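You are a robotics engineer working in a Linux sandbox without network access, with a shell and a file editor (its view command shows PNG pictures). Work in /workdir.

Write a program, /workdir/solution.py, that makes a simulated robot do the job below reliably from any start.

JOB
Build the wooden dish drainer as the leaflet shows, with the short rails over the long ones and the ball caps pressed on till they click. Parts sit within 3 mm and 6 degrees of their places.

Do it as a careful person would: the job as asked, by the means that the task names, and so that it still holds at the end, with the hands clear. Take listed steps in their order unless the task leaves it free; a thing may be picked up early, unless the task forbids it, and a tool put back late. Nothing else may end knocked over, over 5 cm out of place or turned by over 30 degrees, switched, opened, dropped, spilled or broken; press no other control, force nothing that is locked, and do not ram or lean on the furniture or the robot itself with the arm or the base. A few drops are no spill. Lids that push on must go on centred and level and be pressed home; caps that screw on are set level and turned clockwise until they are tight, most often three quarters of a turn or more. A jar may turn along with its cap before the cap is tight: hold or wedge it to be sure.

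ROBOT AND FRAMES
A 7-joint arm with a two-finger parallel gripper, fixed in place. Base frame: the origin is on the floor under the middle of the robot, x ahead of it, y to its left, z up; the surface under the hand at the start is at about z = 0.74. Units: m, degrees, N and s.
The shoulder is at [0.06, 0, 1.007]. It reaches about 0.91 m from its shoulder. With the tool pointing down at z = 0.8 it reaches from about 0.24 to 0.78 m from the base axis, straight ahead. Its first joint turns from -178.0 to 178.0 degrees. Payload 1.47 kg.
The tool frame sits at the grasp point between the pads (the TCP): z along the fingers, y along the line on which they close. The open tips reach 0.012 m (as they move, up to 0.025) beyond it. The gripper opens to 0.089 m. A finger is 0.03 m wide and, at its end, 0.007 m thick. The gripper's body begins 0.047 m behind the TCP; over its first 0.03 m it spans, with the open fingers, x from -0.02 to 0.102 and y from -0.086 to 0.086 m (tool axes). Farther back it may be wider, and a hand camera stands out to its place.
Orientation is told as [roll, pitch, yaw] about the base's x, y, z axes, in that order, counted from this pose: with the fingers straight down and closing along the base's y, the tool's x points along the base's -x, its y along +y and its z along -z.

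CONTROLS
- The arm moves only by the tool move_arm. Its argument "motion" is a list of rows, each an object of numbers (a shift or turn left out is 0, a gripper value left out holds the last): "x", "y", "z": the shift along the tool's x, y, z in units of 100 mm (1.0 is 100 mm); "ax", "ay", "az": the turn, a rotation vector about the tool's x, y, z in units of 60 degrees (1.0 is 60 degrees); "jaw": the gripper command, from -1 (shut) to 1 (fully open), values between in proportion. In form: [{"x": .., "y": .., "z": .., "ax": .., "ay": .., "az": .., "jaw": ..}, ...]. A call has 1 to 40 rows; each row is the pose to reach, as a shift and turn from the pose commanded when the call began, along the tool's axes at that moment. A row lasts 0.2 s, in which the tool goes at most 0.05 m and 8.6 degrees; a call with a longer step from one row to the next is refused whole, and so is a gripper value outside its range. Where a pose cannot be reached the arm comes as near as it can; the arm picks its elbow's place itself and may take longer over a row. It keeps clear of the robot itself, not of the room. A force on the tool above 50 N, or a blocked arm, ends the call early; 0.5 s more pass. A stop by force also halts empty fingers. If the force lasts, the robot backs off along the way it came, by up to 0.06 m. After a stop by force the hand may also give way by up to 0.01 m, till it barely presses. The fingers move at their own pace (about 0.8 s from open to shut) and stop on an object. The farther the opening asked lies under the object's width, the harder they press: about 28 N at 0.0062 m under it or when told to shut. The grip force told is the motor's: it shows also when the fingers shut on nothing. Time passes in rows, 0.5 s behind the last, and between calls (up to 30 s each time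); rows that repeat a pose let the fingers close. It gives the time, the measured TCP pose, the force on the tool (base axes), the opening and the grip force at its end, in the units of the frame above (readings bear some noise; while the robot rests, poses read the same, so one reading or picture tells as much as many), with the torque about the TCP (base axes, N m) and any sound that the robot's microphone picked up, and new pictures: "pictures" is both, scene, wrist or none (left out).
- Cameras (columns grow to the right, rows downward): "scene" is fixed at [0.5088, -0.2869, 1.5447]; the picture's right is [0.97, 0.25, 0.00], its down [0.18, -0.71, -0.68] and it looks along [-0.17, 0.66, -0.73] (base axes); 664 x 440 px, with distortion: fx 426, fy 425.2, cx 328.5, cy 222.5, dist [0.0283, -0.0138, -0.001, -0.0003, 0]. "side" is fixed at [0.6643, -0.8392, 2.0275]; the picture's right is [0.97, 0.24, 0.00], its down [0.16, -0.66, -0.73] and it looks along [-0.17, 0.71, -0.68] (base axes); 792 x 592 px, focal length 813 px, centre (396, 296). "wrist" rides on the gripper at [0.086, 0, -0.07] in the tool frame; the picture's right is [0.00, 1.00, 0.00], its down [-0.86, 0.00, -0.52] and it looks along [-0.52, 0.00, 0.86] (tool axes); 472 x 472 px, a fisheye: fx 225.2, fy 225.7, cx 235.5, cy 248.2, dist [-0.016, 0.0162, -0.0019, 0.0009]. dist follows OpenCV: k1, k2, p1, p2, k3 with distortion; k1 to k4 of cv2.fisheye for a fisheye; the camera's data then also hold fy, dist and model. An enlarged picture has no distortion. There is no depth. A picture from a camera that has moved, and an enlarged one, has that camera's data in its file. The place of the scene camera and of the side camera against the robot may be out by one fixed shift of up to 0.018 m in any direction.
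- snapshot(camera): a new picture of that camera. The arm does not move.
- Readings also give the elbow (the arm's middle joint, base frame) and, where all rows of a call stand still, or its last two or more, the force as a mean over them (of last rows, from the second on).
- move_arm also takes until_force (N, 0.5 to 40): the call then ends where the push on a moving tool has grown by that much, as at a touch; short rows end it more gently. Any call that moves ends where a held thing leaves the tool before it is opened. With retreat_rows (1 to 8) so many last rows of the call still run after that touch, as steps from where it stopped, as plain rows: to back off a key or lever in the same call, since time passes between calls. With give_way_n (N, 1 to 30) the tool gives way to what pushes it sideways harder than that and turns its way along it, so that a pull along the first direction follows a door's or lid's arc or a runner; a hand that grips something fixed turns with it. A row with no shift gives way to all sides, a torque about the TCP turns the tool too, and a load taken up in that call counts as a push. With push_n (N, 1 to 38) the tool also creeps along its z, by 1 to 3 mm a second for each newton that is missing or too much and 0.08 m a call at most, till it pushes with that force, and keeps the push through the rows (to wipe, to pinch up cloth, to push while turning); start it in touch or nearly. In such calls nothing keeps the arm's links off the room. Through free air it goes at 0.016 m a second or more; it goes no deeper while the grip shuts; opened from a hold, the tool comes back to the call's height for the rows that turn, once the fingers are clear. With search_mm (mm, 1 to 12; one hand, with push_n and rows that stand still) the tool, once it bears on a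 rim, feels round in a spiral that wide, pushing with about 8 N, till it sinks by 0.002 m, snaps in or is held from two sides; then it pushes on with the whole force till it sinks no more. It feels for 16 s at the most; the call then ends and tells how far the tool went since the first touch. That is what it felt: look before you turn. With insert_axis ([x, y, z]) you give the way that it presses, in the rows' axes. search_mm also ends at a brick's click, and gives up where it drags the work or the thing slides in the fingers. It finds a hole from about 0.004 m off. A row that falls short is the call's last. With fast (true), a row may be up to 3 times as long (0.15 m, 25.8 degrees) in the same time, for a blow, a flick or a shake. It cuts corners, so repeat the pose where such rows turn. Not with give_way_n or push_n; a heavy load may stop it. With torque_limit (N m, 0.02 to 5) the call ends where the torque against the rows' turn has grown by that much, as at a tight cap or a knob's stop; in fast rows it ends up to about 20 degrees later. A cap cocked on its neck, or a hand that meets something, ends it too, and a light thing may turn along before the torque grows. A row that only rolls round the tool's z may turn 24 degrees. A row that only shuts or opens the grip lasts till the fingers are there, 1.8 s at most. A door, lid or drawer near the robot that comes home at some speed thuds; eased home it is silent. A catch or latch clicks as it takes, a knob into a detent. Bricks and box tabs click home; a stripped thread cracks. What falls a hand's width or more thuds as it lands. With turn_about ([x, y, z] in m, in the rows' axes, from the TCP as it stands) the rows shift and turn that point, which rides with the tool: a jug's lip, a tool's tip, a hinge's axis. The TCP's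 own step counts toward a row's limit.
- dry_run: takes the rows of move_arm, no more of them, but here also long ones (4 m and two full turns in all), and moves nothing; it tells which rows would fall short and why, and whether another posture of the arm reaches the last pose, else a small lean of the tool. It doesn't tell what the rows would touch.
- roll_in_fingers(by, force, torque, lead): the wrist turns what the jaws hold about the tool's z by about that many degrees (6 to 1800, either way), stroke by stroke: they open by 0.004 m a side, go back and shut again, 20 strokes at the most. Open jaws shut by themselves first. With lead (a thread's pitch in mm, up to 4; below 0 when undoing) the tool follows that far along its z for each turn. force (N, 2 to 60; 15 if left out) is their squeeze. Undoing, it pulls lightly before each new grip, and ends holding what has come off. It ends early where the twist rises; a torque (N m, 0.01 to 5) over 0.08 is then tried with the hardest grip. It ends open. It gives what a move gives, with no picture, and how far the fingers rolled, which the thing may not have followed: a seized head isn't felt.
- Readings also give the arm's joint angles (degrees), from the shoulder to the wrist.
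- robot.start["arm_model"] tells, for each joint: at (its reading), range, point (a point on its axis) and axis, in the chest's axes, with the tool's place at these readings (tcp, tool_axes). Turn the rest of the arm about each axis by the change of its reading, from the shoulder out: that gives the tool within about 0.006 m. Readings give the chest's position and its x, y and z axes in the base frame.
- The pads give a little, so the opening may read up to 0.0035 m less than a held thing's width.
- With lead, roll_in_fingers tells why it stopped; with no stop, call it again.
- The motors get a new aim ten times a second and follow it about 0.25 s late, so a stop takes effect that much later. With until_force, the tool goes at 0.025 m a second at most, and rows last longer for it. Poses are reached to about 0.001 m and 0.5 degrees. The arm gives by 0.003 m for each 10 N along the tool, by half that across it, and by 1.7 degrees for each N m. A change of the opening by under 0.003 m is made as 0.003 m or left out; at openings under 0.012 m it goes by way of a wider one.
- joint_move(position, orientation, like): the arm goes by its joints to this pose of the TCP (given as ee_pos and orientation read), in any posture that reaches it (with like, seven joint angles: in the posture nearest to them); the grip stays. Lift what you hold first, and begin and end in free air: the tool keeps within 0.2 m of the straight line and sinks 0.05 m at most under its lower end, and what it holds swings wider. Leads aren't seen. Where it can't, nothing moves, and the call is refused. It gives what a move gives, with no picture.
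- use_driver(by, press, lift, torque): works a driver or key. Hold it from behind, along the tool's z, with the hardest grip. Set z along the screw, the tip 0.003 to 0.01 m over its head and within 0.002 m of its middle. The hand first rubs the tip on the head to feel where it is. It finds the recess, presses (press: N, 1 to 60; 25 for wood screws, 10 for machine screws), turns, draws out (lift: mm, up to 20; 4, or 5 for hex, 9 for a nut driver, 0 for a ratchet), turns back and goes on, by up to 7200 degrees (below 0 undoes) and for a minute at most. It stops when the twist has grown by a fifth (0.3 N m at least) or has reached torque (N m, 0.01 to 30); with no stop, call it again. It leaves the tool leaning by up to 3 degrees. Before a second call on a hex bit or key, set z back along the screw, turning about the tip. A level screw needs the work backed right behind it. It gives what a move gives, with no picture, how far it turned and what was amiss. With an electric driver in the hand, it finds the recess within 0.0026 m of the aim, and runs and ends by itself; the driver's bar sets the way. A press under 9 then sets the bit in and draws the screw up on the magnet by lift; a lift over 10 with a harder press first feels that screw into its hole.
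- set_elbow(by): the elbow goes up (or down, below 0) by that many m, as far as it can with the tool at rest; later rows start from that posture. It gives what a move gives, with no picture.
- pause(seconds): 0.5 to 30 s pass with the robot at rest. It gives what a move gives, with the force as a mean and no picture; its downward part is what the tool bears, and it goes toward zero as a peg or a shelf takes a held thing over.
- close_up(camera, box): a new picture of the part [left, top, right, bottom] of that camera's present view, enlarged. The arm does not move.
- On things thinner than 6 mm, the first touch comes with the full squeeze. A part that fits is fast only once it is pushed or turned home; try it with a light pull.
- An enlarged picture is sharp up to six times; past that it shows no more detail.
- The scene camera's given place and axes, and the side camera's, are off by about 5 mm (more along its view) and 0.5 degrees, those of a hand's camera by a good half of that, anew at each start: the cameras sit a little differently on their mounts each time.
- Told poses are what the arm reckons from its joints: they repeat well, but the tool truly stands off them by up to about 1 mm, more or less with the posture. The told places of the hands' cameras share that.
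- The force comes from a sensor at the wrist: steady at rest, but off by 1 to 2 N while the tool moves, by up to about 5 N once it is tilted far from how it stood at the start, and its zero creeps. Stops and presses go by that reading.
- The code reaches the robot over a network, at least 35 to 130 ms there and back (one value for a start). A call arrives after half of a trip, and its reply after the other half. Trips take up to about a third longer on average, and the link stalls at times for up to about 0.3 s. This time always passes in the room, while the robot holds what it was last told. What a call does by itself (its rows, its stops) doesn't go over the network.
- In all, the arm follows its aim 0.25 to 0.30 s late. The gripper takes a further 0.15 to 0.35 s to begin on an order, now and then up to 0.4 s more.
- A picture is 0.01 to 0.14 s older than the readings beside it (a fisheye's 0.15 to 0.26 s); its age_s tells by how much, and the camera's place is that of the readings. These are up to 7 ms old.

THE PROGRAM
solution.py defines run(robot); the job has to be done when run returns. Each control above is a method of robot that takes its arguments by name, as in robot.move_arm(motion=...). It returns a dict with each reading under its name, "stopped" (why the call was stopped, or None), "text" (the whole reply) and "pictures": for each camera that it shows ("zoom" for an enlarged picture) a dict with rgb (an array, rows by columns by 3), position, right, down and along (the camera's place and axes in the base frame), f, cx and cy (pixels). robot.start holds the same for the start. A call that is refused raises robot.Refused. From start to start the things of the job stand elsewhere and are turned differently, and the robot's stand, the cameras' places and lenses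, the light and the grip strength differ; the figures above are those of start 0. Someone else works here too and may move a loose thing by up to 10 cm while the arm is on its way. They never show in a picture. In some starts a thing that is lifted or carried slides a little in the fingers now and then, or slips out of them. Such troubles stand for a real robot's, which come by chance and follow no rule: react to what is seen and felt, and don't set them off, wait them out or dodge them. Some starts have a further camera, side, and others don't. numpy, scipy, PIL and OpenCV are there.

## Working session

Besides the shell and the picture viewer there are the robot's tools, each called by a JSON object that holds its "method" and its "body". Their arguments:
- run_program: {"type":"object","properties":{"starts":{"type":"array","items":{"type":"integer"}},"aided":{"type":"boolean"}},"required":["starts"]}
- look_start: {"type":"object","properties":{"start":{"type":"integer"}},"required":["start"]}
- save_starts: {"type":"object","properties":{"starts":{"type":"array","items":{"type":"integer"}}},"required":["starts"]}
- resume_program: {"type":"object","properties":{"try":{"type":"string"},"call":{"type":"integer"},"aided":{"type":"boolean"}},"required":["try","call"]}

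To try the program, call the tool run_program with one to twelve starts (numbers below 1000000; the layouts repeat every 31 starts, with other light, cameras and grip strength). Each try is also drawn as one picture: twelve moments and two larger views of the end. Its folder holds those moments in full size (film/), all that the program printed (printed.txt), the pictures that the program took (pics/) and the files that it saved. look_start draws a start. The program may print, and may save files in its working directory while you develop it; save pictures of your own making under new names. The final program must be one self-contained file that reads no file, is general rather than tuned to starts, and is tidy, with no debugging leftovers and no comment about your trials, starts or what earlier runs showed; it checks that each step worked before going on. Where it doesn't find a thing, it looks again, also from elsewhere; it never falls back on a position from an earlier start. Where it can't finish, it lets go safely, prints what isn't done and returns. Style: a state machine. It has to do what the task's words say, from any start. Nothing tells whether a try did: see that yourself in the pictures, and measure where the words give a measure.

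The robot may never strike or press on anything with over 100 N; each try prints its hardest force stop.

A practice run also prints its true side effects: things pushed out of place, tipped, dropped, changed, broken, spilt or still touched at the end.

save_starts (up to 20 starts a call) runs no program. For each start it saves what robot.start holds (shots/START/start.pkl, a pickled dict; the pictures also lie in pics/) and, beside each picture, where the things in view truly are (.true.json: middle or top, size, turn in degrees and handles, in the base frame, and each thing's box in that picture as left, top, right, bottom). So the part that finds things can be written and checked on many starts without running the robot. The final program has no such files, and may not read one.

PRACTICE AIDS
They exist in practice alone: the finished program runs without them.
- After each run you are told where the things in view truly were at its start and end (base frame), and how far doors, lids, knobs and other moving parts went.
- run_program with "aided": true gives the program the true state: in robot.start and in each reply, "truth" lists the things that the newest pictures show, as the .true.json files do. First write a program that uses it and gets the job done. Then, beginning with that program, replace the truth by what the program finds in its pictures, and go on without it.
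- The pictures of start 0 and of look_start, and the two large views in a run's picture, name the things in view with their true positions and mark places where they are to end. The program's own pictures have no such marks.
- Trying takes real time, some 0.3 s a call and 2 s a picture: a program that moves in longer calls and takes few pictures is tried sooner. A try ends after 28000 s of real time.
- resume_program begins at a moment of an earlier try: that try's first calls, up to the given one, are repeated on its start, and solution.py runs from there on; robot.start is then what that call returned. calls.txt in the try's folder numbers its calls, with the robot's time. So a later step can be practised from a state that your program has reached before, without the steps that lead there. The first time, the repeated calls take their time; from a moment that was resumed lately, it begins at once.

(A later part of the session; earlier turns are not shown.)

```bash
cd /workdir && cat dev/s6_pilot.py
```

```text
# ---------------------------------------------------------------- planning moves

class Setback(Exception):
    """A step could not be carried out as planned."""


# The tool pose for taking a part, its width there, the opening to come with, and where to set it down, if anywhere.
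Plan = namedtuple("Plan", "cost hold width opening rest", defaults=(np.inf, None, None, None, None))

# A way for a part to slide, and where to push it: at `contact`, or up to `play` beside that.
Push = namedtuple("Push", "cost way length contact play")

# A move of the shut fingers, with the shift that it should give to a part.
Stroke = namedtuple("Stroke", "start end shift is_rolling")


class Pilot:
    """Chooses tool poses that keep clear of things, and takes the arm from one to the next."""

    HEADROOM = 0.02
    LEANS = np.arange(-30, 91, 5)
    GRADE_COST = (np.inf, 50.0, 8.0, 2.5, 0.6, 0.0)

    def __init__(self, arm, world):
        self.arm, self.world = arm, world
        self.load = self.grip = self.width = None
        self.used_spots = []
        self.rng = np.random.default_rng(0)

    def holds(self):
        return abs(self.arm.gap - self.width) < 0.004

    def check_load(self):
        if not self.holds():
            raise Setback(f"a {self.load.kind.name} slipped out of the fingers")

    def let_go(self):
        self.load.pose = self.arm.pose @ self.grip
        self.arm.grip(self.load.kind.opening)
        self.load = None

    def cloud(self, *gaps):
        """Points on the hand at some openings, in the tool frame."""
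        return skin([box for gap in gaps for box in hand_boxes(gap)])

    def carried_boxes(self):
        """The hand and its load, in the tool frame."""
        load = [box.moved(self.grip) for box in self.load.kind.boxes] if self.load else []
        return hand_boxes(self.arm.gap) + load

    def lifted(self, pose, cloud, relief):
        """The pose raised until it is in free air."""
        return pose.shifted(max(0.0, self.HEADROOM - relief.headroom(pose(cloud))) * Z)

    def cost(self, pose, cloud, relief, rise):
        """How awkward a pose is, with a straight lift by `rise`; infinite if it is not to be used."""
        if pose.R[2, 2] > -0.1 or abs(pose.R[2, 1]) > 0.45 or relief.headroom(pose(cloud), 0) < 0:
            return np.inf
        low = self.arm.posture(pose)
        if not low.possible:
            return np.inf
        high = self.arm.posture(pose.shifted(rise * Z))
        if not high.possible or relief.headroom(low.spine()) < 0.09:
            return np.inf
        strain = max(0.0, max(low.span, high.span) - 0.615) * 100 + max(0.0, 30 - min(low.bend, high.bend)) / 10
        strain += abs(low.roll) / 120 + low.swivel / 60 + (0 if low.easy and high.easy else 25)
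        return strain + self.GRADE_COST[relief.grade(pose(cloud))]

    def best_hold(self, kind, pose, grasp, cloud, relief, rise):
        """The cheapest (cost, tool pose) for a grasp on a part at a pose, over the part's symmetries."""
        tools = [pose @ spin @ grasp.tool for spin in kind.spins]
        return min(((self.cost(tool, cloud, relief, rise), tool) for tool in tools), key=lambda option: option[0])

    def plan(self, part, goal):
        """How to take a part: straight to `goal` if that goes well, or else to a place from where it does."""
        best = self.plan_seating(part, goal)
        for slack, worth_trying in ((part.kind.opening - part.kind.width, 25), (0.005, 100)):
            if best.cost > worth_trying:
                best = min(best, self.plan_shift(part, slack), key=lambda plan: plan.cost)
        return best

    def plan_seating(self, part, goal):
        """The plan for taking a part so that it can also be put at `goal`."""
        kind, best = part.kind, Plan()
        cloud, relief = self.cloud(kind.width, kind.opening), self.world.relief(part)
        for grasp in sorted(kind.grasps, key=lambda grasp: grasp.cost):
            cost = grasp.cost + (30 + part.tilt if kind is CAP and part.tilt > 1 else 0)
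            if cost < best.cost:
                taking, tool = self.best_hold(kind, part.pose, grasp, cloud, relief, 0.07)
                if cost + taking < best.cost:
                    cost += taking + self.best_hold(kind, goal, grasp, cloud, relief, 0.07)[0]
                    best = min(best, Plan(cost, tool, kind.width, kind.opening), key=lambda plan: plan.cost)
        return best

    def plan_shift(self, part, slack):
        """The plan for setting a part down elsewhere, as upright as can be, with the fingers `slack` wider than it."""
        kind, best, options = part.kind, Plan(), []
        relief, narrow = self.world.relief(part), slack < 0.01
        clouds = {width: self.cloud(width, width + slack) for width in {grasp.width for grasp in kind.shifts}}
        for pose, grasps in [(part.pose, kind.shifts), (CAP.pose_at(part.middle, Z), CAP.scoops)][:1 + (kind is CAP)]:
            for grasp in grasps:
                cost, tool = self.best_hold(kind, pose, grasp, clouds[grasp.width], relief, 0.06)
                if np.isfinite(cost):
                    grip = grasp.tool.inverse() if pose is part.pose else tool.inverse() @ part.pose
                    tilts = angle_between(tool_axes(0, self.LEANS) @ grip.R[:, 2], Z)
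                    options += [(cost + grasp.cost + 10 * narrow + kind.unrest(tilt) + abs(lean) / 30,
                                 tool, grasp.width, grip, lean) for lean, tilt in zip(self.LEANS, tilts)]
        cloud = self.cloud(kind.width, kind.opening)
        for cost, tool, width, grip, lean in sorted(options, key=lambda option: option[0])[:150]:
            if cost < best.cost - 1:
                extra, rest = self._resting_place(part, grip, lean, cloud, relief)
                best = min(best, Plan(cost + extra, tool, width, width + slack, rest), key=lambda plan: plan.cost)
        return best

    def plan_push(self, part):
        """A level stroke of the shut fingers that frees a part, or None."""
        cloud, relief = skin(hand_boxes(0.0), 0.007), self.world.relief()
        for push in sorted(self._pushes(part), key=lambda push: push.cost):
            for stroke in self._strokes(part, push):
                start, end = stroke.start, stroke.end
                if (relief.headroom(start(cloud), 1) > 0.001
                        and all(self.arm.posture(pose).easy for pose in (start, end, start.shifted(0.06 * Z)))
                        and all(self.world.clearance(start(cloud) + t * (end.p - start.p), part).min() > 0.0015
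                                for t in np.linspace(1, 0, 3 + int(start.gap_to(end)[0] / 0.006)))):
                    return stroke
        return None

    def _strokes(self, part, push):
        """Random strokes for a push: those that roll a ball under the finger tips, then those against a part's side."""
        rng, shift = self.rng, push.length * push.way
        for _ in range(80 * (part.kind is CAP)):
            axes = turn(level(rng.uniform(0, 360)), rng.uniform(0, 6)) @ tool_axes(rng.uniform(0, 360))
            if np.all(np.abs(shift @ axes)[:2] < [0.026, 0.0125]):
                start = Pose(part.middle + (CAP.width / 2 + 0.004) * Z - shift / 2 - tip_reach(0.0) * axes[:, 2], axes)
                yield Stroke(start, start.shifted(2 * shift - 0.004 * Z), shift, True)
        for steepest in np.repeat((5, 15, 25, 35, 50), (100, 100, 150, 300, 300)):
            contact = push.contact + rng.uniform(-1, 1) * min(1, steepest / 35) * push.play
            touch = self._fingers_at(contact + rng.uniform(-0.009, 0.003) * Z, push.way, steepest)
            overhang = max(0.0, -touch.R[:, 2] @ push.way)
            if overhang < steepest / 50:
                start = touch.shifted(-rng.uniform(0.006, 0.011 + 0.04 * overhang) * push.way)
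                yield Stroke(start, touch.shifted(shift), shift, False)

    def _pushes(self, part):
        """The pushes along which a part is free to slide."""
        kind, world, axis = part.kind, self.world, part.pose.R @ part.kind.axis
        cloud, relief, floor = self.cloud(kind.width + 0.005), world.relief(part), world.floor()
        stations = part.middle + np.outer(kind.spine[0], axis)
        least = np.minimum(world.clearance(stations, part), kind.spine[1]) - 0.002
        pose, grasps = (CAP.pose_at(part.middle, Z), CAP.scoops) if kind is CAP else (part.pose, kind.shifts)
        holds = [pose @ spin @ grasp.tool for grasp in grasps for spin in kind.spins if grasp.width == kind.width]
        holds = [tool for tool in holds if tool.R[2, 2] < -0.7 and abs(tool.R[2, 1]) < 0.45]
        holds = [holds[i] for i in self.rng.permutation(len(holds))[:600]]
        hands = np.reshape([tool(cloud) for tool in holds], (-1, len(cloud), 3))
        farthest = max(0.05, world.outlying(part.middle))
        for way in level(bearing(axis) + np.arange(0, 360, 15)):
            if kind is CAP or abs(way @ axis) < 0.3:
                touch = part.middle - kind.width / 2 * way, (kind.length / 2 - 0.003) * axis * (kind is not CAP)
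            elif abs(way @ axis) > 0.85:
                touch = part.middle - np.sign(way @ axis) * kind.length / 2 * axis, 0.0
            else:
                continue
            for length in (0.012, 0.02, 0.03, 0.045, 0.07, 0.11, 0.17)[:5 if kind is CAP else 7]:
                path, goal = stations + np.linspace(0, length, 20)[:, None, None] * way, part.middle + length * way
                if np.any(world.clearance(path, part) < least) or world.outlying(goal) > farthest:
                    break
                free = np.flatnonzero(np.all(hands[..., 2] > relief.ground(hands + length * way) + 0.001, 1))
                costs = [self.cost(holds[i].shifted(length * way), cloud, relief, 0.06) for i in free[:20]]
                cost = min(costs + [200 - 600 * length]) + 60 / (1 + len(free)) + 60 * length + self.rng.uniform(0, 3)
                if floor.ground(goal) < floor.ground(part.middle) - 0.005:
                    cost += 60 if way @ unit(goal - self.arm.shoulder) < -0.3 else 10
                yield Push(cost, way, length, *touch)

    def _fingers_at(self, point, way, steepest):
        """A random pose of the shut hand whose leading tip edge lies across a point.

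        It leans outward as far as the arm's reach demands, and by up to `steepest` to any side.
        """
        quarter, out = self.rng.integers(4), (point - self.arm.shoulder) * [1, 1, 0]
        lean = (np.clip(300 * (np.linalg.norm(out) - 0.69), 0, 60) * level(bearing(out) - 90)
                + self.rng.uniform(0, steepest) * level(self.rng.uniform(0, 360)))
        axes = turn(unit(lean), np.linalg.norm(lean)) @ tool_axes(bearing(way) + 90 * quarter)
        ahead = (X, Y, -X, -Y)[quarter]
        edge = (ahead + self.rng.uniform(-0.8, 0.8) * np.cross(Z, ahead)) * [0.015, 0.007, 0] + tip_reach(0.0) * Z
        return Pose(point - axes @ edge, axes)

    def plan_rest(self):
        """The tool pose that sets the load down safely, as it sits in the hand now; or None."""
        kind = self.load.kind
        cloud, relief = self.cloud(kind.width, kind.opening), self.world.relief(self.load)
        tilts = {lean: angle_between(tool_axes(0, lean) @ self.grip.R[:, 2], Z) for lean in range(-30, 91)}
        for lean in sorted(tilts, key=lambda lean: (kind.unrest(tilts[lean]), abs(lean))):
            rest = self._resting_place(self.load, self.grip, lean, cloud, relief)[1]
            if rest:
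                return rest
        return None

    def _resting_place(self, part, grip, lean, cloud, relief):
        """The cheapest (cost, tool pose) that sets a held part down with the tool at a lean; new spots come first."""
        kind, best = part.kind, (np.inf, None)
        held = Pose(R=tool_axes(0, lean)) @ grip
        spots = [(0.0, spot) for spot in self.world.cups()] if kind is CAP else []
        if kind is not CAP or angle_between(held.R[:, 2], Z) < 16:
            spots += [(4.0, spot) for base in self.world.bases for spot in base.pose(base.spots)]
        stance = Pose(kind.sag(held.R @ kind.axis).max() * Z - held(kind.middle), tool_axes(0, lean))
        drop = np.clip(0.0015 - stance(cloud)[:, 2].min(), 0, 0.005 * (kind is CAP))
        body = grip(skin(kind.boxes)) if kind is not CAP else grip(kind.middle[None])
        for cost, spot in spots:
            uses = sum(np.linalg.norm((used - spot)[:2]) < 0.02 for used in self.used_spots)
            cost += 4 * np.linalg.norm(spot - part.middle) + 300 * drop + 2 * uses ** 2
            if cost < best[0] and relief.ground(spot, 3) < spot[2] + 0.001:
                for heading in range(0, 360, 20):
                    tool = Pose(spot + drop * Z, turn(Z, heading)) @ stance
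                    if relief.headroom(tool(body), 2) > -0.003:
                        best = min(best, (cost + self.cost(tool, cloud, relief, 0.06), tool), key=lambda o: o[0])
        return best

    def placing_pose(self, goal):
        """The tool pose that puts the load, as it sits in the hand now, at `goal`; or None."""
        kind = self.load.kind
        cloud, relief = self.cloud(kind.width, kind.opening), self.world.relief(self.load)
        tools = [goal @ spin @ self.grip.inverse() for spin in kind.spins]
        costs = [self.cost(tool, cloud, relief, 0.06) for tool in tools]
        return tools[np.argmin(costs)] if np.isfinite(min(costs)) else None

    def pressing_pose(self, cap):
        """The most upright tool pose that sets the shut finger tips on a cap."""
        cloud, relief = self.cloud(0.0), self.world.relief(cap)
        options = [self.best_hold(CAP, cap.pose, grasp, cloud, relief, 0.04) for grasp in CAP.presses]
        return min(options, key=lambda option: option[0] + angle_between(option[1].R[:, 2], -Z) / 5)[1]

    def aligned(self, goal):
        """The tool pose, nearest the present one, that puts the load at `goal`."""
        spin = (goal.inverse() @ self.arm.pose @ self.grip).yaw
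        spin = spin if self.load.kind.is_round else 180 * round(spin / 180)
        return goal @ Pose(R=turn(Z, spin)) @ self.grip.inverse()

    def is_ready(self, goal):
        """Whether only a small turn of the tool is left to line the load up with `goal`."""
        return self.arm.pose.gap_to(self.aligned(goal))[1] < 4

    def route(self, goal, cloud, relief):
        """Rows that swing the tool round the base to `goal`, over whatever stands between; or None."""
        start, end = self.arm.polar(self.arm.aim), self.arm.polar(goal)
        end[0] = start[0] + wrap(end[0] - start[0])
        t = np.linspace(0, 1, 31)[:, None]
        for pull in (0.0, 0.15, 0.4, 0.7, 1.0):
            path = start + t * (end - start)
            homing = pull * np.sin(np.pi * t).clip(0) ** 0.7
            path[:, 1:2] += homing * (0.46 - path[:, 1:2])
            path[:, 3:5] *= 1 - homing ** 2
            floor = np.array([self.lifted(self.arm.from_polar(point), cloud, relief).p[2] for point in path])
            floor = np.minimum(np.maximum.accumulate(floor), np.maximum.accumulate(floor[::-1])[::-1])
            path[:, 2] = np.maximum(floor, np.maximum(np.r_[floor[0], floor[:-1]], np.r_[floor[1:], floor[-1]]))
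            path = np.vstack([start, path, end])
            poses = [self.arm.from_polar(point) for point in path]
            if all(self.arm.posture(pose).possible for pose in poses[1:]):
                return self._pace(path, poses)
        return None

    def _pace(self, path, poses):
        """Cuts a path into rows, starting and ending gently."""
        steps = np.array([a.gap_to(b) for a, b in zip(poses, poses[1:])]) / [0.03, 6.5]
        marks = np.r_[0, np.cumsum(steps.max(1) + 1e-6)]
        count = int(marks[-1]) + 3
        speed = np.minimum(1, np.minimum(np.arange(1, count + 1), np.arange(count, 0, -1)) / 2.5)
        times = np.cumsum(speed) / speed.sum() * marks[-1]
        return [self.arm.from_polar(point) for point in np.array([np.interp(times, marks, c) for c in path.T]).T]

    def travel(self, goal, gap=None):
        """Goes to the free air at or over a pose and comes to rest there, opening the fingers to `gap`.

        First the drift of the elbow is undone: at rest if that will do, or else by the joints, high over the table.
        """
        arm = self.arm
        if arm.drift > 20:
            arm.raise_elbow()
        if arm.drift > 55 and not self.load:
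            high = arm.overlook(bearing(arm.pose.p - arm.shoulder), 0.36)
            self._swing(high, None)
            with suppress(arm.robot.Refused):
                arm.jump(high)
        self._swing(goal, gap)

    def _swing(self, goal, gap):
        cloud = skin(self.carried_boxes() + (hand_boxes(gap) if gap else []))
        relief = self.world.relief(self.load)
        goal = self.lifted(goal, cloud, relief)
        rows = self.route(goal, cloud, relief)
        if rows is None:
            raise Setback("no free way")
        if gap:
            self.arm.set_gap(gap)
        stopped = self.arm.run(rows + [goal] * 2)
        if stopped:
            raise Setback(stopped)
        self.arm.resync()

    def rise(self, least=0.0):
        """Straight up into free air."""
        start = self.arm.aim.shifted(least * Z)
        goal = self.lifted(start, skin(self.carried_boxes()), self.world.relief(self.load))
        stopped = self.arm.line(goal, 0.012, rest=2)
        if stopped:
            raise Setback(stopped)
        self.arm.resync()
```

```bash
cd /workdir && cat dev/s5_things.py
```

```text
# ---------------------------------------------------------------- the kit (metres)

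TABLE = 0.74
BOARD_TOP, TRAY_TOP = TABLE + 0.024, TABLE + 0.012
HOLE_DEPTH, TENON, PEG_BLOCK, POST_BLOCK = 0.018, 0.016, 0.015, 0.018
HERE = Pose()

PEG_HOLES = [(x, y) for y in (0.04, -0.04) for x in (-0.088, -0.044, 0.0)]
CORNER_HOLES = [(x, y) for y in (0.102, -0.102) for x in (-0.132, 0.132)]
RECESS, RECESS_RADIUS = (0.072, 0.0), 0.0303
TRAY_PEGS = [(x, y) for y in (-0.018, 0.042) for x in (-0.07, 0.0, 0.07)]
TRAY_POSTS = [(x, 0.122) for x in (-0.087, -0.029, 0.029, 0.087)]
TRAY_POT = (0.0, -0.1, 0.0)

BOARD_EDGES = np.vstack([rectangle_edges(0.3, 0.24, 0, BRIGHT, 0.01), arc_edges((*RECESS, 0), RECESS_RADIUS, DARK, 32)]
                        + [arc_edges((x, y, 0), 0.0072, DARK, 16) for x, y in PEG_HOLES + CORNER_HOLES])
RECESS_EDGES = arc_edges(HOLE_DEPTH * Z, RECESS_RADIUS, DARK, 96)
TRAY_EDGES = rectangle_edges(0.236, 0.324, 0, DARK, 0.01, corner=0.016)
LEAFLET_TOP = np.array([0, 0.15, 0.26])
LEAFLET_EDGES = np.vstack([line_edges(-0.21 * X, 0.21 * X, -Y, BRIGHT, 0.012)]
                          + [edge_rows(np.outer(np.repeat([0.1, 0.3, 0.5, 0.7], 3), LEAFLET_TOP) + 0.21 * s * X,
                                       unit(LEAFLET_TOP), s * X, BRIGHT) for s in (1, -1)])


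def round_boxes(radius, low, high):
    """Boxes that together fill an upright cylinder."""
    if radius < 0.008:
        return [Box(HERE, (-radius, -radius, low), (radius, radius, high))]
    return [Box(Pose.flat(0, 0, 0, yaw), (-radius, -0.41 * radius, low), (radius, 0.41 * radius, high))
            for yaw in (0, 45, 90, 135)]


def overshoot_marks(axis, across, half_length, radius):
    """Marks just past both ends of a long thing, where its outline must not run on."""
    return np.array([[*(end * (half_length + beyond) * axis + side * radius * across), *axis, -0.025]
                     for end in (1, -1) for side in (1, -1) for beyond in (0.011, 0.023)])


class Grasp:
    """The tool's pose in a part's frame: the point `contact` lies `depth` from the tips and `aside` along the pads."""

    def __init__(self, width, contact, lean, depth, aside=0.0, cost=0.0, cant=0.0):
        self.tool = Pose(contact, tool_axes(0, lean) @ turn(X, cant)) @ Pose((-aside, 0, depth - tip_reach(width)))
        self.width, self.cost = width, cost


class Kind:
    """What all parts of one sort share.

    `grasps` serve to seat a part and `shifts` to set it down elsewhere; `spins` leave its shape unchanged;
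    `spine` holds distances from its middle along its `axis`, and its radii there.
    """

    is_round = True
    is_green = is_reversible = False

    def usable(self, grasps):
        """Those grasps in which the part touches the fingers alone, and only where it is held."""
        body = skin(self.boxes)
        return [grasp for grasp in grasps
                if all(box.distance(grasp.tool.inverse()(body)).min() > (-0.001 if i < 4 else 0.003)
                       for i, box in enumerate(hand_boxes(grasp.width)))]

    def sag(self, axes):
        """How far each station of the spine reaches below the part's middle."""
        along, radii = self.spine
        return radii * np.sqrt(np.clip(1 - axes[..., 2:] ** 2, 0, 1)) - along * axes[..., 2:]

    def resting_height(self, relief, middles, axes):
        """The lowest that the middle can lie, for many placements."""
        stations = middles[:, None] + self.spine[0][:, None] * axes[:, None]
        return np.max(relief.ground(stations) + self.sag(axes), 1)


class Turned(Kind):
    """A turned part; its frame is at its foot, with z along it. `sections` (radius, from z, to z) enclose it."""

    axis = Z

    def __init__(self, name, profile, sections, mark_count):
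        self.name, self.edges, self.height, self.length = name, profile.edges, profile.height, profile.height
        self.width = 2 * profile.radius
        self.opening = min(self.width + 0.018, FULL_GAP)
        self.middle = self.height / 2 * Z
        self.boxes = [box for section in sections for box in round_boxes(*np.array(section) / 1000)]
        self.spins = [Pose(R=turn(Z, angle)) for angle in range(0, 360, 15)]
        stations = np.vstack([np.linspace(a, b, 2 + int(abs(b[1] - a[1]) / 0.015))[1:]
                              for a, b in zip(profile.corners, profile.corners[1:])])
        self.spine = stations[:, 1] - self.height / 2, stations[:, 0]
        sketches = [profile.edges(self.middle + 0.22 * turn(Y, angle) @ Z) for angle in range(2, 180, 4)]
        usual = np.mean([len(edges) for edges in sketches])
        self.marks = np.array([np.column_stack([edges[np.linspace(0, len(edges) - 1, mark_count).astype(int), :6],
                                                np.full(mark_count, len(edges) / usual / mark_count)])
                               for edges in sketches])
        self.marks[..., :3] -= self.middle

    def pose_at(self, middle, axis):
        return Pose(middle, axes_along(axis)) @ Pose(-self.middle)

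    def outline(self, middles, axes, eye):
        """Points, tangents and weights of the edges that show from `eye`, for many placements."""
        side = unit(np.cross(axes, eye - middles))
        frames = np.stack([np.cross(side, axes), side, axes], 1)
        marks = self.marks[np.minimum(angle_between(axes, eye - middles) // 4, 44).astype(int)]
        return middles[:, None] + marks[..., :3] @ frames, marks[..., 3:6] @ frames, marks[..., 6]


class Rod(Turned):
    """A long turned part that is held `hold` above its foot."""

    def __init__(self, name, profile, sections, hold, leans, is_reversible=False, is_green=False):
        super().__init__(name, profile, sections, 26)
        self.is_green, self.is_reversible = is_green, is_reversible
        if is_reversible:
            self.spins += [Pose(self.height * Z, turn(X, 180)) @ spin for spin in self.spins]
        beyond = overshoot_marks(Z, Y, self.height / 2, sections[0][0] / 1000)
        self.marks = np.concatenate([self.marks, np.broadcast_to(beyond, (len(self.marks), *beyond.shape))], 1)
        self.grasps = [Grasp(self.width, hold * Z, lean, 0.014, cost=abs(lean) / 30) for lean in leans]
        _, low, high = np.array(max(sections)) / 1000
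        holds = [(self.width, z, abs(hold - z) * 80) for z in hold + 0.016 * np.arange(-5, 2)
                 if low - 0.002 < z < high + 0.002]
        if len(sections) > 1:
            holds += [(sections[-1][0] / 500, self.height - inset, 30) for inset in (0.004, 0.01)]
        self.shifts = self.usable(Grasp(width, z * Z, lean, depth, aside, cost + abs(aside) * 200)
                                  for width, z, cost in holds for lean, depth, aside in self.slants(profile.radius))

    @staticmethod
    def slants(radius):
        """(lean, depth, aside) that keep the fingers' corners off the ground when the rod lies flat."""
        found = [(lean, 0.012, 0.0) for lean in (0, 20, 40, -20)]
        for lean in (-90, -75, -55, -45, -35, -30, 55, 65, 70, 75, 80, 90):
            tip = np.radians(90 - abs(lean))
            for room in (min(radius - 0.0017, 0.02), 0.004):
                depth = min(0.014, max(0.003, room / 2), room) if tip else min(room, 0.014)
                overhang = np.clip((room - depth * np.cos(tip)) / (np.sin(tip) + 1e-9), 0, 0.016) if tip else 0.016
                found.append((lean, depth, np.sign(lean) * (0.016 - overhang)))
        return found

    @staticmethod
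    def likely_axes(rng, count):
        """Directions in which a dropped rod tends to lie."""
        draw = rng.random(count)
        rise = np.select([draw < 0.1, draw < 0.55, draw < 0.85], [89.9, 0, rng.normal(0, 12, count)],
                         rng.uniform(-80, 80, count))
        return unit(level(rng.uniform(0, 360, count)) + np.tan(np.radians(rise))[:, None] * Z)

    @staticmethod
    def unrest(tilt):
        """The cost of setting a rod down at a tilt, for the sake of what remains to do."""
        return 0.0 if tilt < 1 else 70.0 if abs(tilt - 90) < 1 else np.inf


class Cap(Turned):
    """A ball with a flat and a hole. Its `scoops` take it from above in a tight place, however it is turned."""

    is_green = True

    def __init__(self):
        dome = [(13 * np.cos(a), 12.3 + 13 * np.sin(a)) for a in np.radians(range(0, 91, 15))]
        profile = Profile([(0, 12), (4.7, 12), (4.7, 0), (9, 0), (12.2, 5)] + dome, (2, 3, 5))
        super().__init__("ball cap", profile, [(13, 0, 25.3)], 64)
        self.grasps = [Grasp(self.width, self.middle, lean, depth, aside - lean * 0.00012,
                             abs(lean) / 25 + abs(aside) * 200 + (0.008 - depth) * 500)
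                       for lean in (0, 10, 20, 30, 40, -10) for depth in (0.008, 0.005) for aside in (0, 0.007, -0.007)]
        self.shifts = [Grasp(self.width, self.middle, lean, 0.005, aside, (aside * 200 + 0.4) ** 2)
                       for lean in range(-180, 180, 5) for aside in (-0.011, -0.007, -0.003, 0.002, 0.007, 0.011)]
        self.scoops = [Grasp(self.width, self.middle, lean, 0.003, aside, 20 + abs(aside) * 400, cant)
                       for lean in range(-30, 41, 10) for aside in np.linspace(-0.012, 0.012, 7)
                       for cant in (0, 12, -12, 24, -24)]
        self.presses = [Grasp(self.width, self.middle, lean, -self.width / 2) for lean in (0, 10, 20, 30)]

    @staticmethod
    def likely_axes(rng, count):
        return unit(np.where(rng.random((count, 1)) < 0.05, Z + 0.001 * X, rng.normal(size=(count, 3))))

    @staticmethod
    def unrest(tilt):
        """Up to a small tilt a cap drops onto its flat; above that it has to be turned again."""
        return tilt / 4 if tilt < 16 else 20 + tilt / 2


class Rail(Kind):
    """A flat bar with a hole at each end; its frame is under its middle, with x along it."""

    axis = X
    spins = [HERE, Pose(R=turn(Z, 180))]
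    is_round, is_reversible = False, True
    width, height, opening = 0.024, 0.010, 0.042

    def __init__(self, name, length):
        self.name, self.length = name, length
        self.middle = self.height / 2 * Z
        self.boxes = [Box(HERE, (-length / 2, -0.012, 0), (length / 2, 0.012, self.height))]
        self.spine = np.linspace(-0.5, 0.5, 31) * length, self.height / 2
        self.holes = [s * (length / 2 - 0.014) for s in (1, -1)]
        self.top_edges = self._face(self.height, 0.005, 24)
        face = self._face(self.height / 2, 0.03, 4)[:, :6]
        self.marks = np.vstack([np.column_stack([face, np.full(len(face), 1 / len(face))]),
                                overshoot_marks(X, Y, length / 2, 0.012)])
        self.grasps = [Grasp(self.width, (x, 0, 0.005), lean, depth, -0.0002 * lean,
                             abs(x - 0.03) * 20 + abs(lean) / 30 + (0.008 - depth) * 600)
                       for x in (-0.04, 0.0, 0.03, 0.045) for lean in (0, 10, 20, 30, -10) for depth in (0.008, 0.003)]
        self.shifts = [Grasp(self.width, (x, 0, 0.005), lean, 0.003, -0.0003 * lean, abs(x) * 40 + abs(lean) / 30)
                       for x in np.linspace(-0.4, 0.4, 9) * length for lean in (0, 15, 30, -15)]

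    def _face(self, z, spacing, count):
        return np.vstack([rectangle_edges(self.length, self.width, z, BRIGHT, spacing)]
                         + [arc_edges((x, 0, z), 0.005, DARK, count) for x in self.holes])

    def edges(self, eye):
        return self.top_edges

    def pose_at(self, middle, axis):
        return Pose(middle, axes_along(axis) @ turn(Y, -90)) @ Pose(-self.middle)

    def outline(self, middles, axes, eye):
        side = unit(np.cross(Z, axes))
        frames = np.stack([axes, side, np.cross(axes, side)], 1)
        return middles[:, None] + self.marks[:, :3] @ frames, self.marks[:, 3:6] @ frames, self.marks[:, 6]

    @staticmethod
    def likely_axes(rng, count):
        slope = rng.normal(0, 0.2, (count, 1)) * (rng.random((count, 1)) < 0.6)
        return unit(level(rng.uniform(0, 360, count)) + slope * Z)

    @staticmethod
    def unrest(tilt):
        return 0.0 if tilt < 1 else np.inf


PEG = Rod("peg", Profile([(0, 0), (4.5, 0), (6, 1.5), (6, 108.5), (4.5, 110), (0, 110)], (4,)),
          [(6, 0, 110)], 0.094, (0, 10, 20, 30, -10), is_reversible=True)
POST = Rod("post", Profile([(0, 0), (4.5, 0), (6, 1.5), (6, 16), (10, 16), (10, 62), (4.5, 62), (4.5, 91.5), (3, 93),
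                            (0, 93)], (5, 8)),
           [(6, 0, 16), (10, 16, 62), (4.5, 62, 93)], 0.047, (0, 10, 20, 30, 40, -10))
POT = Rod("cutlery pot", Profile([(0, 0), (29.5, 0), (29.5, 110), (27, 110), (27, 3), (0, 3)], (2, 3)),
          [(29.5, 0, 110)], 0.096, (0, 10, -10), is_green=True)
CAP = Cap()
LONG_RAIL, SHORT_RAIL = Rail("long rail", 0.292), Rail("short rail", 0.232)

TRAY_RODS = [(PEG, Pose((x, y, 0))) for x, y in TRAY_PEGS] + [(POST, Pose((x, y, 0.002))) for x, y in TRAY_POSTS]
TRAY_RAILS = [(kind, Pose.flat(x, 0, 0.01, 90))
              for kind, x in zip((LONG_RAIL, SHORT_RAIL) * 2, (-0.084, -0.028, 0.028, 0.084))]


class Seat:
    """A part's place in the board's frame.

    The part first meets its hole or pin `entry` above that place, and may catch on an edge for `lead_in` from there.
    """

    def __init__(self, kind, pose, entry, lead_in=0.006):
        self.kind, self.pose, self.entry, self.lead_in = kind, pose, entry, lead_in


SEATS = ([Seat(PEG, Pose((x, y, -HOLE_DEPTH)), HOLE_DEPTH) for x, y in PEG_HOLES]
         + [Seat(POST, Pose((x, y, -TENON)), TENON) for x, y in CORNER_HOLES]
         + [Seat(LONG_RAIL, Pose((0, y, 0.046)), 0.031) for y in (0.102, -0.102)]
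         + [Seat(SHORT_RAIL, Pose.flat(x, 0, 0.056, 90), 0.021) for x in (-0.132, 0.132)]
         + [Seat(CAP, Pose((x, y, 0.066)), 0.011) for x, y in CORNER_HOLES]
         + [Seat(POT, Pose((*RECESS, -HOLE_DEPTH)), HOLE_DEPTH, 0.01)])


class Base:
    """The board or a tray. Its frame is on its top face; `spots` are places on it where a part can be set down."""

    def __init__(self, name, top, extents, spots):
        self.name, self.top, self.spots = name, top, np.array(spots)
        self.shape = [Box(HERE, low, high) for low, high in extents]
        self.pose = None

    def boxes(self):
        return [box.moved(self.pose) for box in self.shape] if self.pose else []


KNOWN, ROUGH, LOST = "known", "roughly known", "lost"


class Part:
    """One piece of the kit: where it is believed to be, how well that is known, and its seat once it is in."""

    def __init__(self, kind, pose, base=None, status=KNOWN):
        self.kind, self.pose, self.base, self.status = kind, pose, base, status
        self.seat = None
        self.is_pressed = False

    @property
    def middle(self):
        return self.pose(self.kind.middle)

    @property
    def tilt(self):
        return angle_between(self.pose.R[:, 2], Z)

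    def ends(self):
        """Groups of points on it that are worth a close view."""
        if self.kind.is_round:
            return [self.pose([(0, 0, 0), self.kind.height * Z])]
        return [self.pose([(x, 0, 0), (0.7 * x, 0, 0)]) for x in self.kind.holes]

    def boxes(self):
        if self.status == LOST:
            return [Box(Pose(at_height(self.middle, TABLE)), (-0.1, -0.1, 0), (0.1, 0.1, 0.03 + self.kind.height))]
        return [box.moved(self.pose) for box in self.kind.boxes]


class World:
    """What is known about the things on the table."""

    def __init__(self):
        plate = ((-0.118, -0.162, -0.012), (0.118, 0.162, 0))
        self.board = Base("board", BOARD_TOP, [((-0.15, -0.12, -0.024), (0.15, 0.12, 0))],
                          [(x, y, 0) for x in (-0.066, 0.03, 0.085) for y in (-0.07, 0.07)])
        self.peg_tray = Base("peg tray", TRAY_TOP, [plate, ((-0.088, -0.036, 0), (0.088, 0.060, PEG_BLOCK)),
                                                    ((-0.105, 0.105, 0), (0.105, 0.139, POST_BLOCK))],
                             [(x, -0.085, 0) for x in (-0.07, 0, 0.07)]
                             + [(x, 0.012, PEG_BLOCK) for x in (-0.035, 0.035)])
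        self.rail_tray = Base("rail tray", TRAY_TOP,
                              [plate] + [((-0.107, y - 0.005, 0), (0.107, y + 0.005, 0.01)) for y in (0.07, -0.07)],
                              [(x, y, 0) for x in (-0.07, 0, 0.07) for y in (-0.115, 0, 0.115)])
        self.bases = [self.board, self.peg_tray, self.rail_tray]
        self.leaflet = None
        self.parts = []

    def stock(self):
        """Lists the parts that come on the trays."""
        for base, kit in ((self.peg_tray, TRAY_RODS), (self.rail_tray, TRAY_RAILS)):
            self.parts += [Part(kind, base.pose @ pose, base) for kind, pose in kit]

    def empty_seats(self):
        return [seat for seat in SEATS if all(part.seat is not seat for part in self.parts)]

    def seat_under(self, part):
        """The empty seat in which a part is found to sit, or None."""
        kind = part.kind
        for seat in self.empty_seats():
            pose = self.board.pose @ seat.pose
            swing = angle_between(pose.R @ kind.axis, part.pose.R @ kind.axis)
            if (seat.kind is kind and np.linalg.norm(pose(kind.middle) - part.middle) < 0.0025
                    and min(swing, 180 - swing if kind.is_reversible else swing) < 5):
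                return seat
        return None

    def edges(self, base):
        """The level edges by which a base, with what it still carries, is recognised."""
        if base is self.board:
            return np.vstack([BOARD_EDGES] + [place_edges(part.kind.top_edges, part.seat.pose)
                                              for part in self.parts if part.seat and not part.kind.is_round])
        kit = TRAY_RODS if base is self.peg_tray else TRAY_RAILS
        rows = [TRAY_EDGES]
        for kind, pose in kit:
            there = not self.parts or any(part.base is base and part.pose.gap_to(base.pose @ pose)[0] < 0.01
                                          for part in self.parts)
            if there and kind.is_round:
                radius, z = (0.006, 0.110) if kind is PEG else (0.010, 0.062)
                rows.append(arc_edges(pose(z * Z), radius, BRIGHT, 10))
            elif there:
                rows.append(place_edges(kind.top_edges[::2], pose))
            elif kind.is_round:
                rows.append(arc_edges(at_height(pose.p, PEG_BLOCK if kind is PEG else POST_BLOCK), 0.0072, DARK, 10))
        return np.vstack(rows)

    def low_solids(self):
        return [box for base in self.bases for box in base.boxes()]

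    def leaflet_solids(self):
        return [Box(self.leaflet, (-0.215, 0.15 * t - 0.004, 0), (0.215, 0.17, 0.26 * t + 0.026))
                for t in np.arange(0, 1, 0.1) if self.leaflet]

    def solids(self, *left_out):
        parts = [box for part in self.parts if part not in left_out for box in part.boxes()]
        return self.low_solids() + self.leaflet_solids() + parts

    def decoys(self, *left_out):
        """The known things that show green."""
        parts = [part for part in self.parts if part.kind.is_green and part not in left_out]
        return self.leaflet_solids() + [box for part in parts for box in part.boxes()]

    def recess(self):
        """The middle of the floor of the pot's recess."""
        return self.board.pose((*RECESS, -HOLE_DEPTH)) if self.board.pose else None

    def floor(self):
        """The relief of the bare table, board and trays."""
        return Relief(self.low_solids(), self.recess())

    def relief(self, *left_out):
        return Relief(self.solids(*left_out), self.recess())

    def clearance(self, points, *left_out):
        """How far points are from the table and the things on it, also under overhangs."""
        board, *others = self.solids(*left_out)
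        local = points - self.recess()
        hollow = np.minimum(RECESS_RADIUS - np.linalg.norm(local[..., :2], axis=-1), local[..., 2])
        centre = points.reshape(-1, 3).mean(0)
        near = np.linalg.norm(points - centre, axis=-1).max() + 0.03
        return np.min([points[..., 2] - TABLE, np.maximum(board.distance(points), hollow)]
                      + [box.distance(points) for box in others if box.distance(centre) < near], 0)

    def outlying(self, point):
        """How far a point is from the board and the trays, where the table is sure to be."""
        return min(box.distance(point) for box in self.low_solids())

    def sockets(self, kind, centre, radius):
        """The poses, within `radius` of `centre`, in which a part would sit in a hole or on pins."""
        poses = [self.board.pose @ seat.pose for seat in self.empty_seats() if seat.kind is kind]
        if kind in (PEG, POST):
            depth = HOLE_DEPTH if kind is PEG else TENON
            poses = ([Pose(at_height(cup, max(cup[2] - depth, TRAY_TOP))) for cup in self.cups()]
                     + [Pose(self.board.pose((x, y, -depth))) for x, y in PEG_HOLES + CORNER_HOLES])
            poses = [pose for pose in poses if all(np.linalg.norm(part.pose.p - pose.p) > 0.005 or part.status != KNOWN
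                                                   for part in self.parts)]
        return [pose for pose in poses if np.linalg.norm((pose(kind.middle) - centre)[:2]) < radius]

    def cups(self):
        """The mouths of the holes in the peg tray's blocks; they cradle a ball."""
        return self.peg_tray.pose([(*xy, PEG_BLOCK) for xy in TRAY_PEGS] + [(*xy, POST_BLOCK) for xy in TRAY_POSTS])

    def move(self, base, pose):
        """Takes a new pose for a base; what it carries goes along."""
        for part in self.parts:
            if part.base is base:
                part.pose = pose @ base.pose.inverse() @ part.pose
        base.pose = pose


class Relief:
    """A height map of the obstacles, widened by several margins. All approaches are from straight above."""

    CELL, CELLS = 0.002, 1100
    MARGINS = (0.0, 0.002, 0.006, 0.012, 0.024)

    def __init__(self, boxes, recess):
        top = np.full((self.CELLS, self.CELLS), TABLE, np.float32)
        for corners in sorted((piece.wires(2) for box in boxes for piece in self._pieces(box)),
                              key=lambda corners: corners[:, 2].max()):
            cv2.fillConvexPoly(top, cv2.convexHull(self.cells(corners)), float(corners[:, 2].max()))
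        if recess is not None:
            ticks = (np.arange(self.CELLS) - self.CELLS / 2) * self.CELL
            inside = np.hypot(ticks - recess[0], ticks[:, None] - recess[1]) < RECESS_RADIUS + 0.001
            top[inside & (top < BOARD_TOP + 0.001)] = recess[2]
        sizes = [2 * round(margin / self.CELL) + 1 for margin in self.MARGINS]
        self.maps = [cv2.dilate(top, cv2.getStructuringElement(cv2.MORPH_ELLIPSE, (n, n))) for n in sizes]

    @staticmethod
    def _pieces(box):
        """A sloping box cut into short lengths, so that its low end does not count as high."""
        longest = np.eye(3)[np.argmax(box.half)]
        count = 8 if 0.05 < abs(box.pose.R[2] @ longest) < 0.95 else 1
        half = box.half * (1 - longest + longest / count)
        return [Box(box.pose @ Pose((2 * k + 1 - count) * half * longest), -half, half) for k in range(count)]

    def cells(self, points):
        return np.clip(np.round(points[..., :2] / self.CELL + self.CELLS / 2), 0, self.CELLS - 1).astype(np.int32)

    def ground(self, points, grade=0):
        cells = self.cells(points)
        return self.maps[grade][cells[..., 1], cells[..., 0]]

    def headroom(self, points, grade=-1):
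        return np.min(points[:, 2] - self.ground(points, grade))

    def grade(self, points):
        """How many of the margins the points keep."""
        return sum(self.headroom(points, grade) > 0.0008 for grade in range(len(self.MARGINS)))
```

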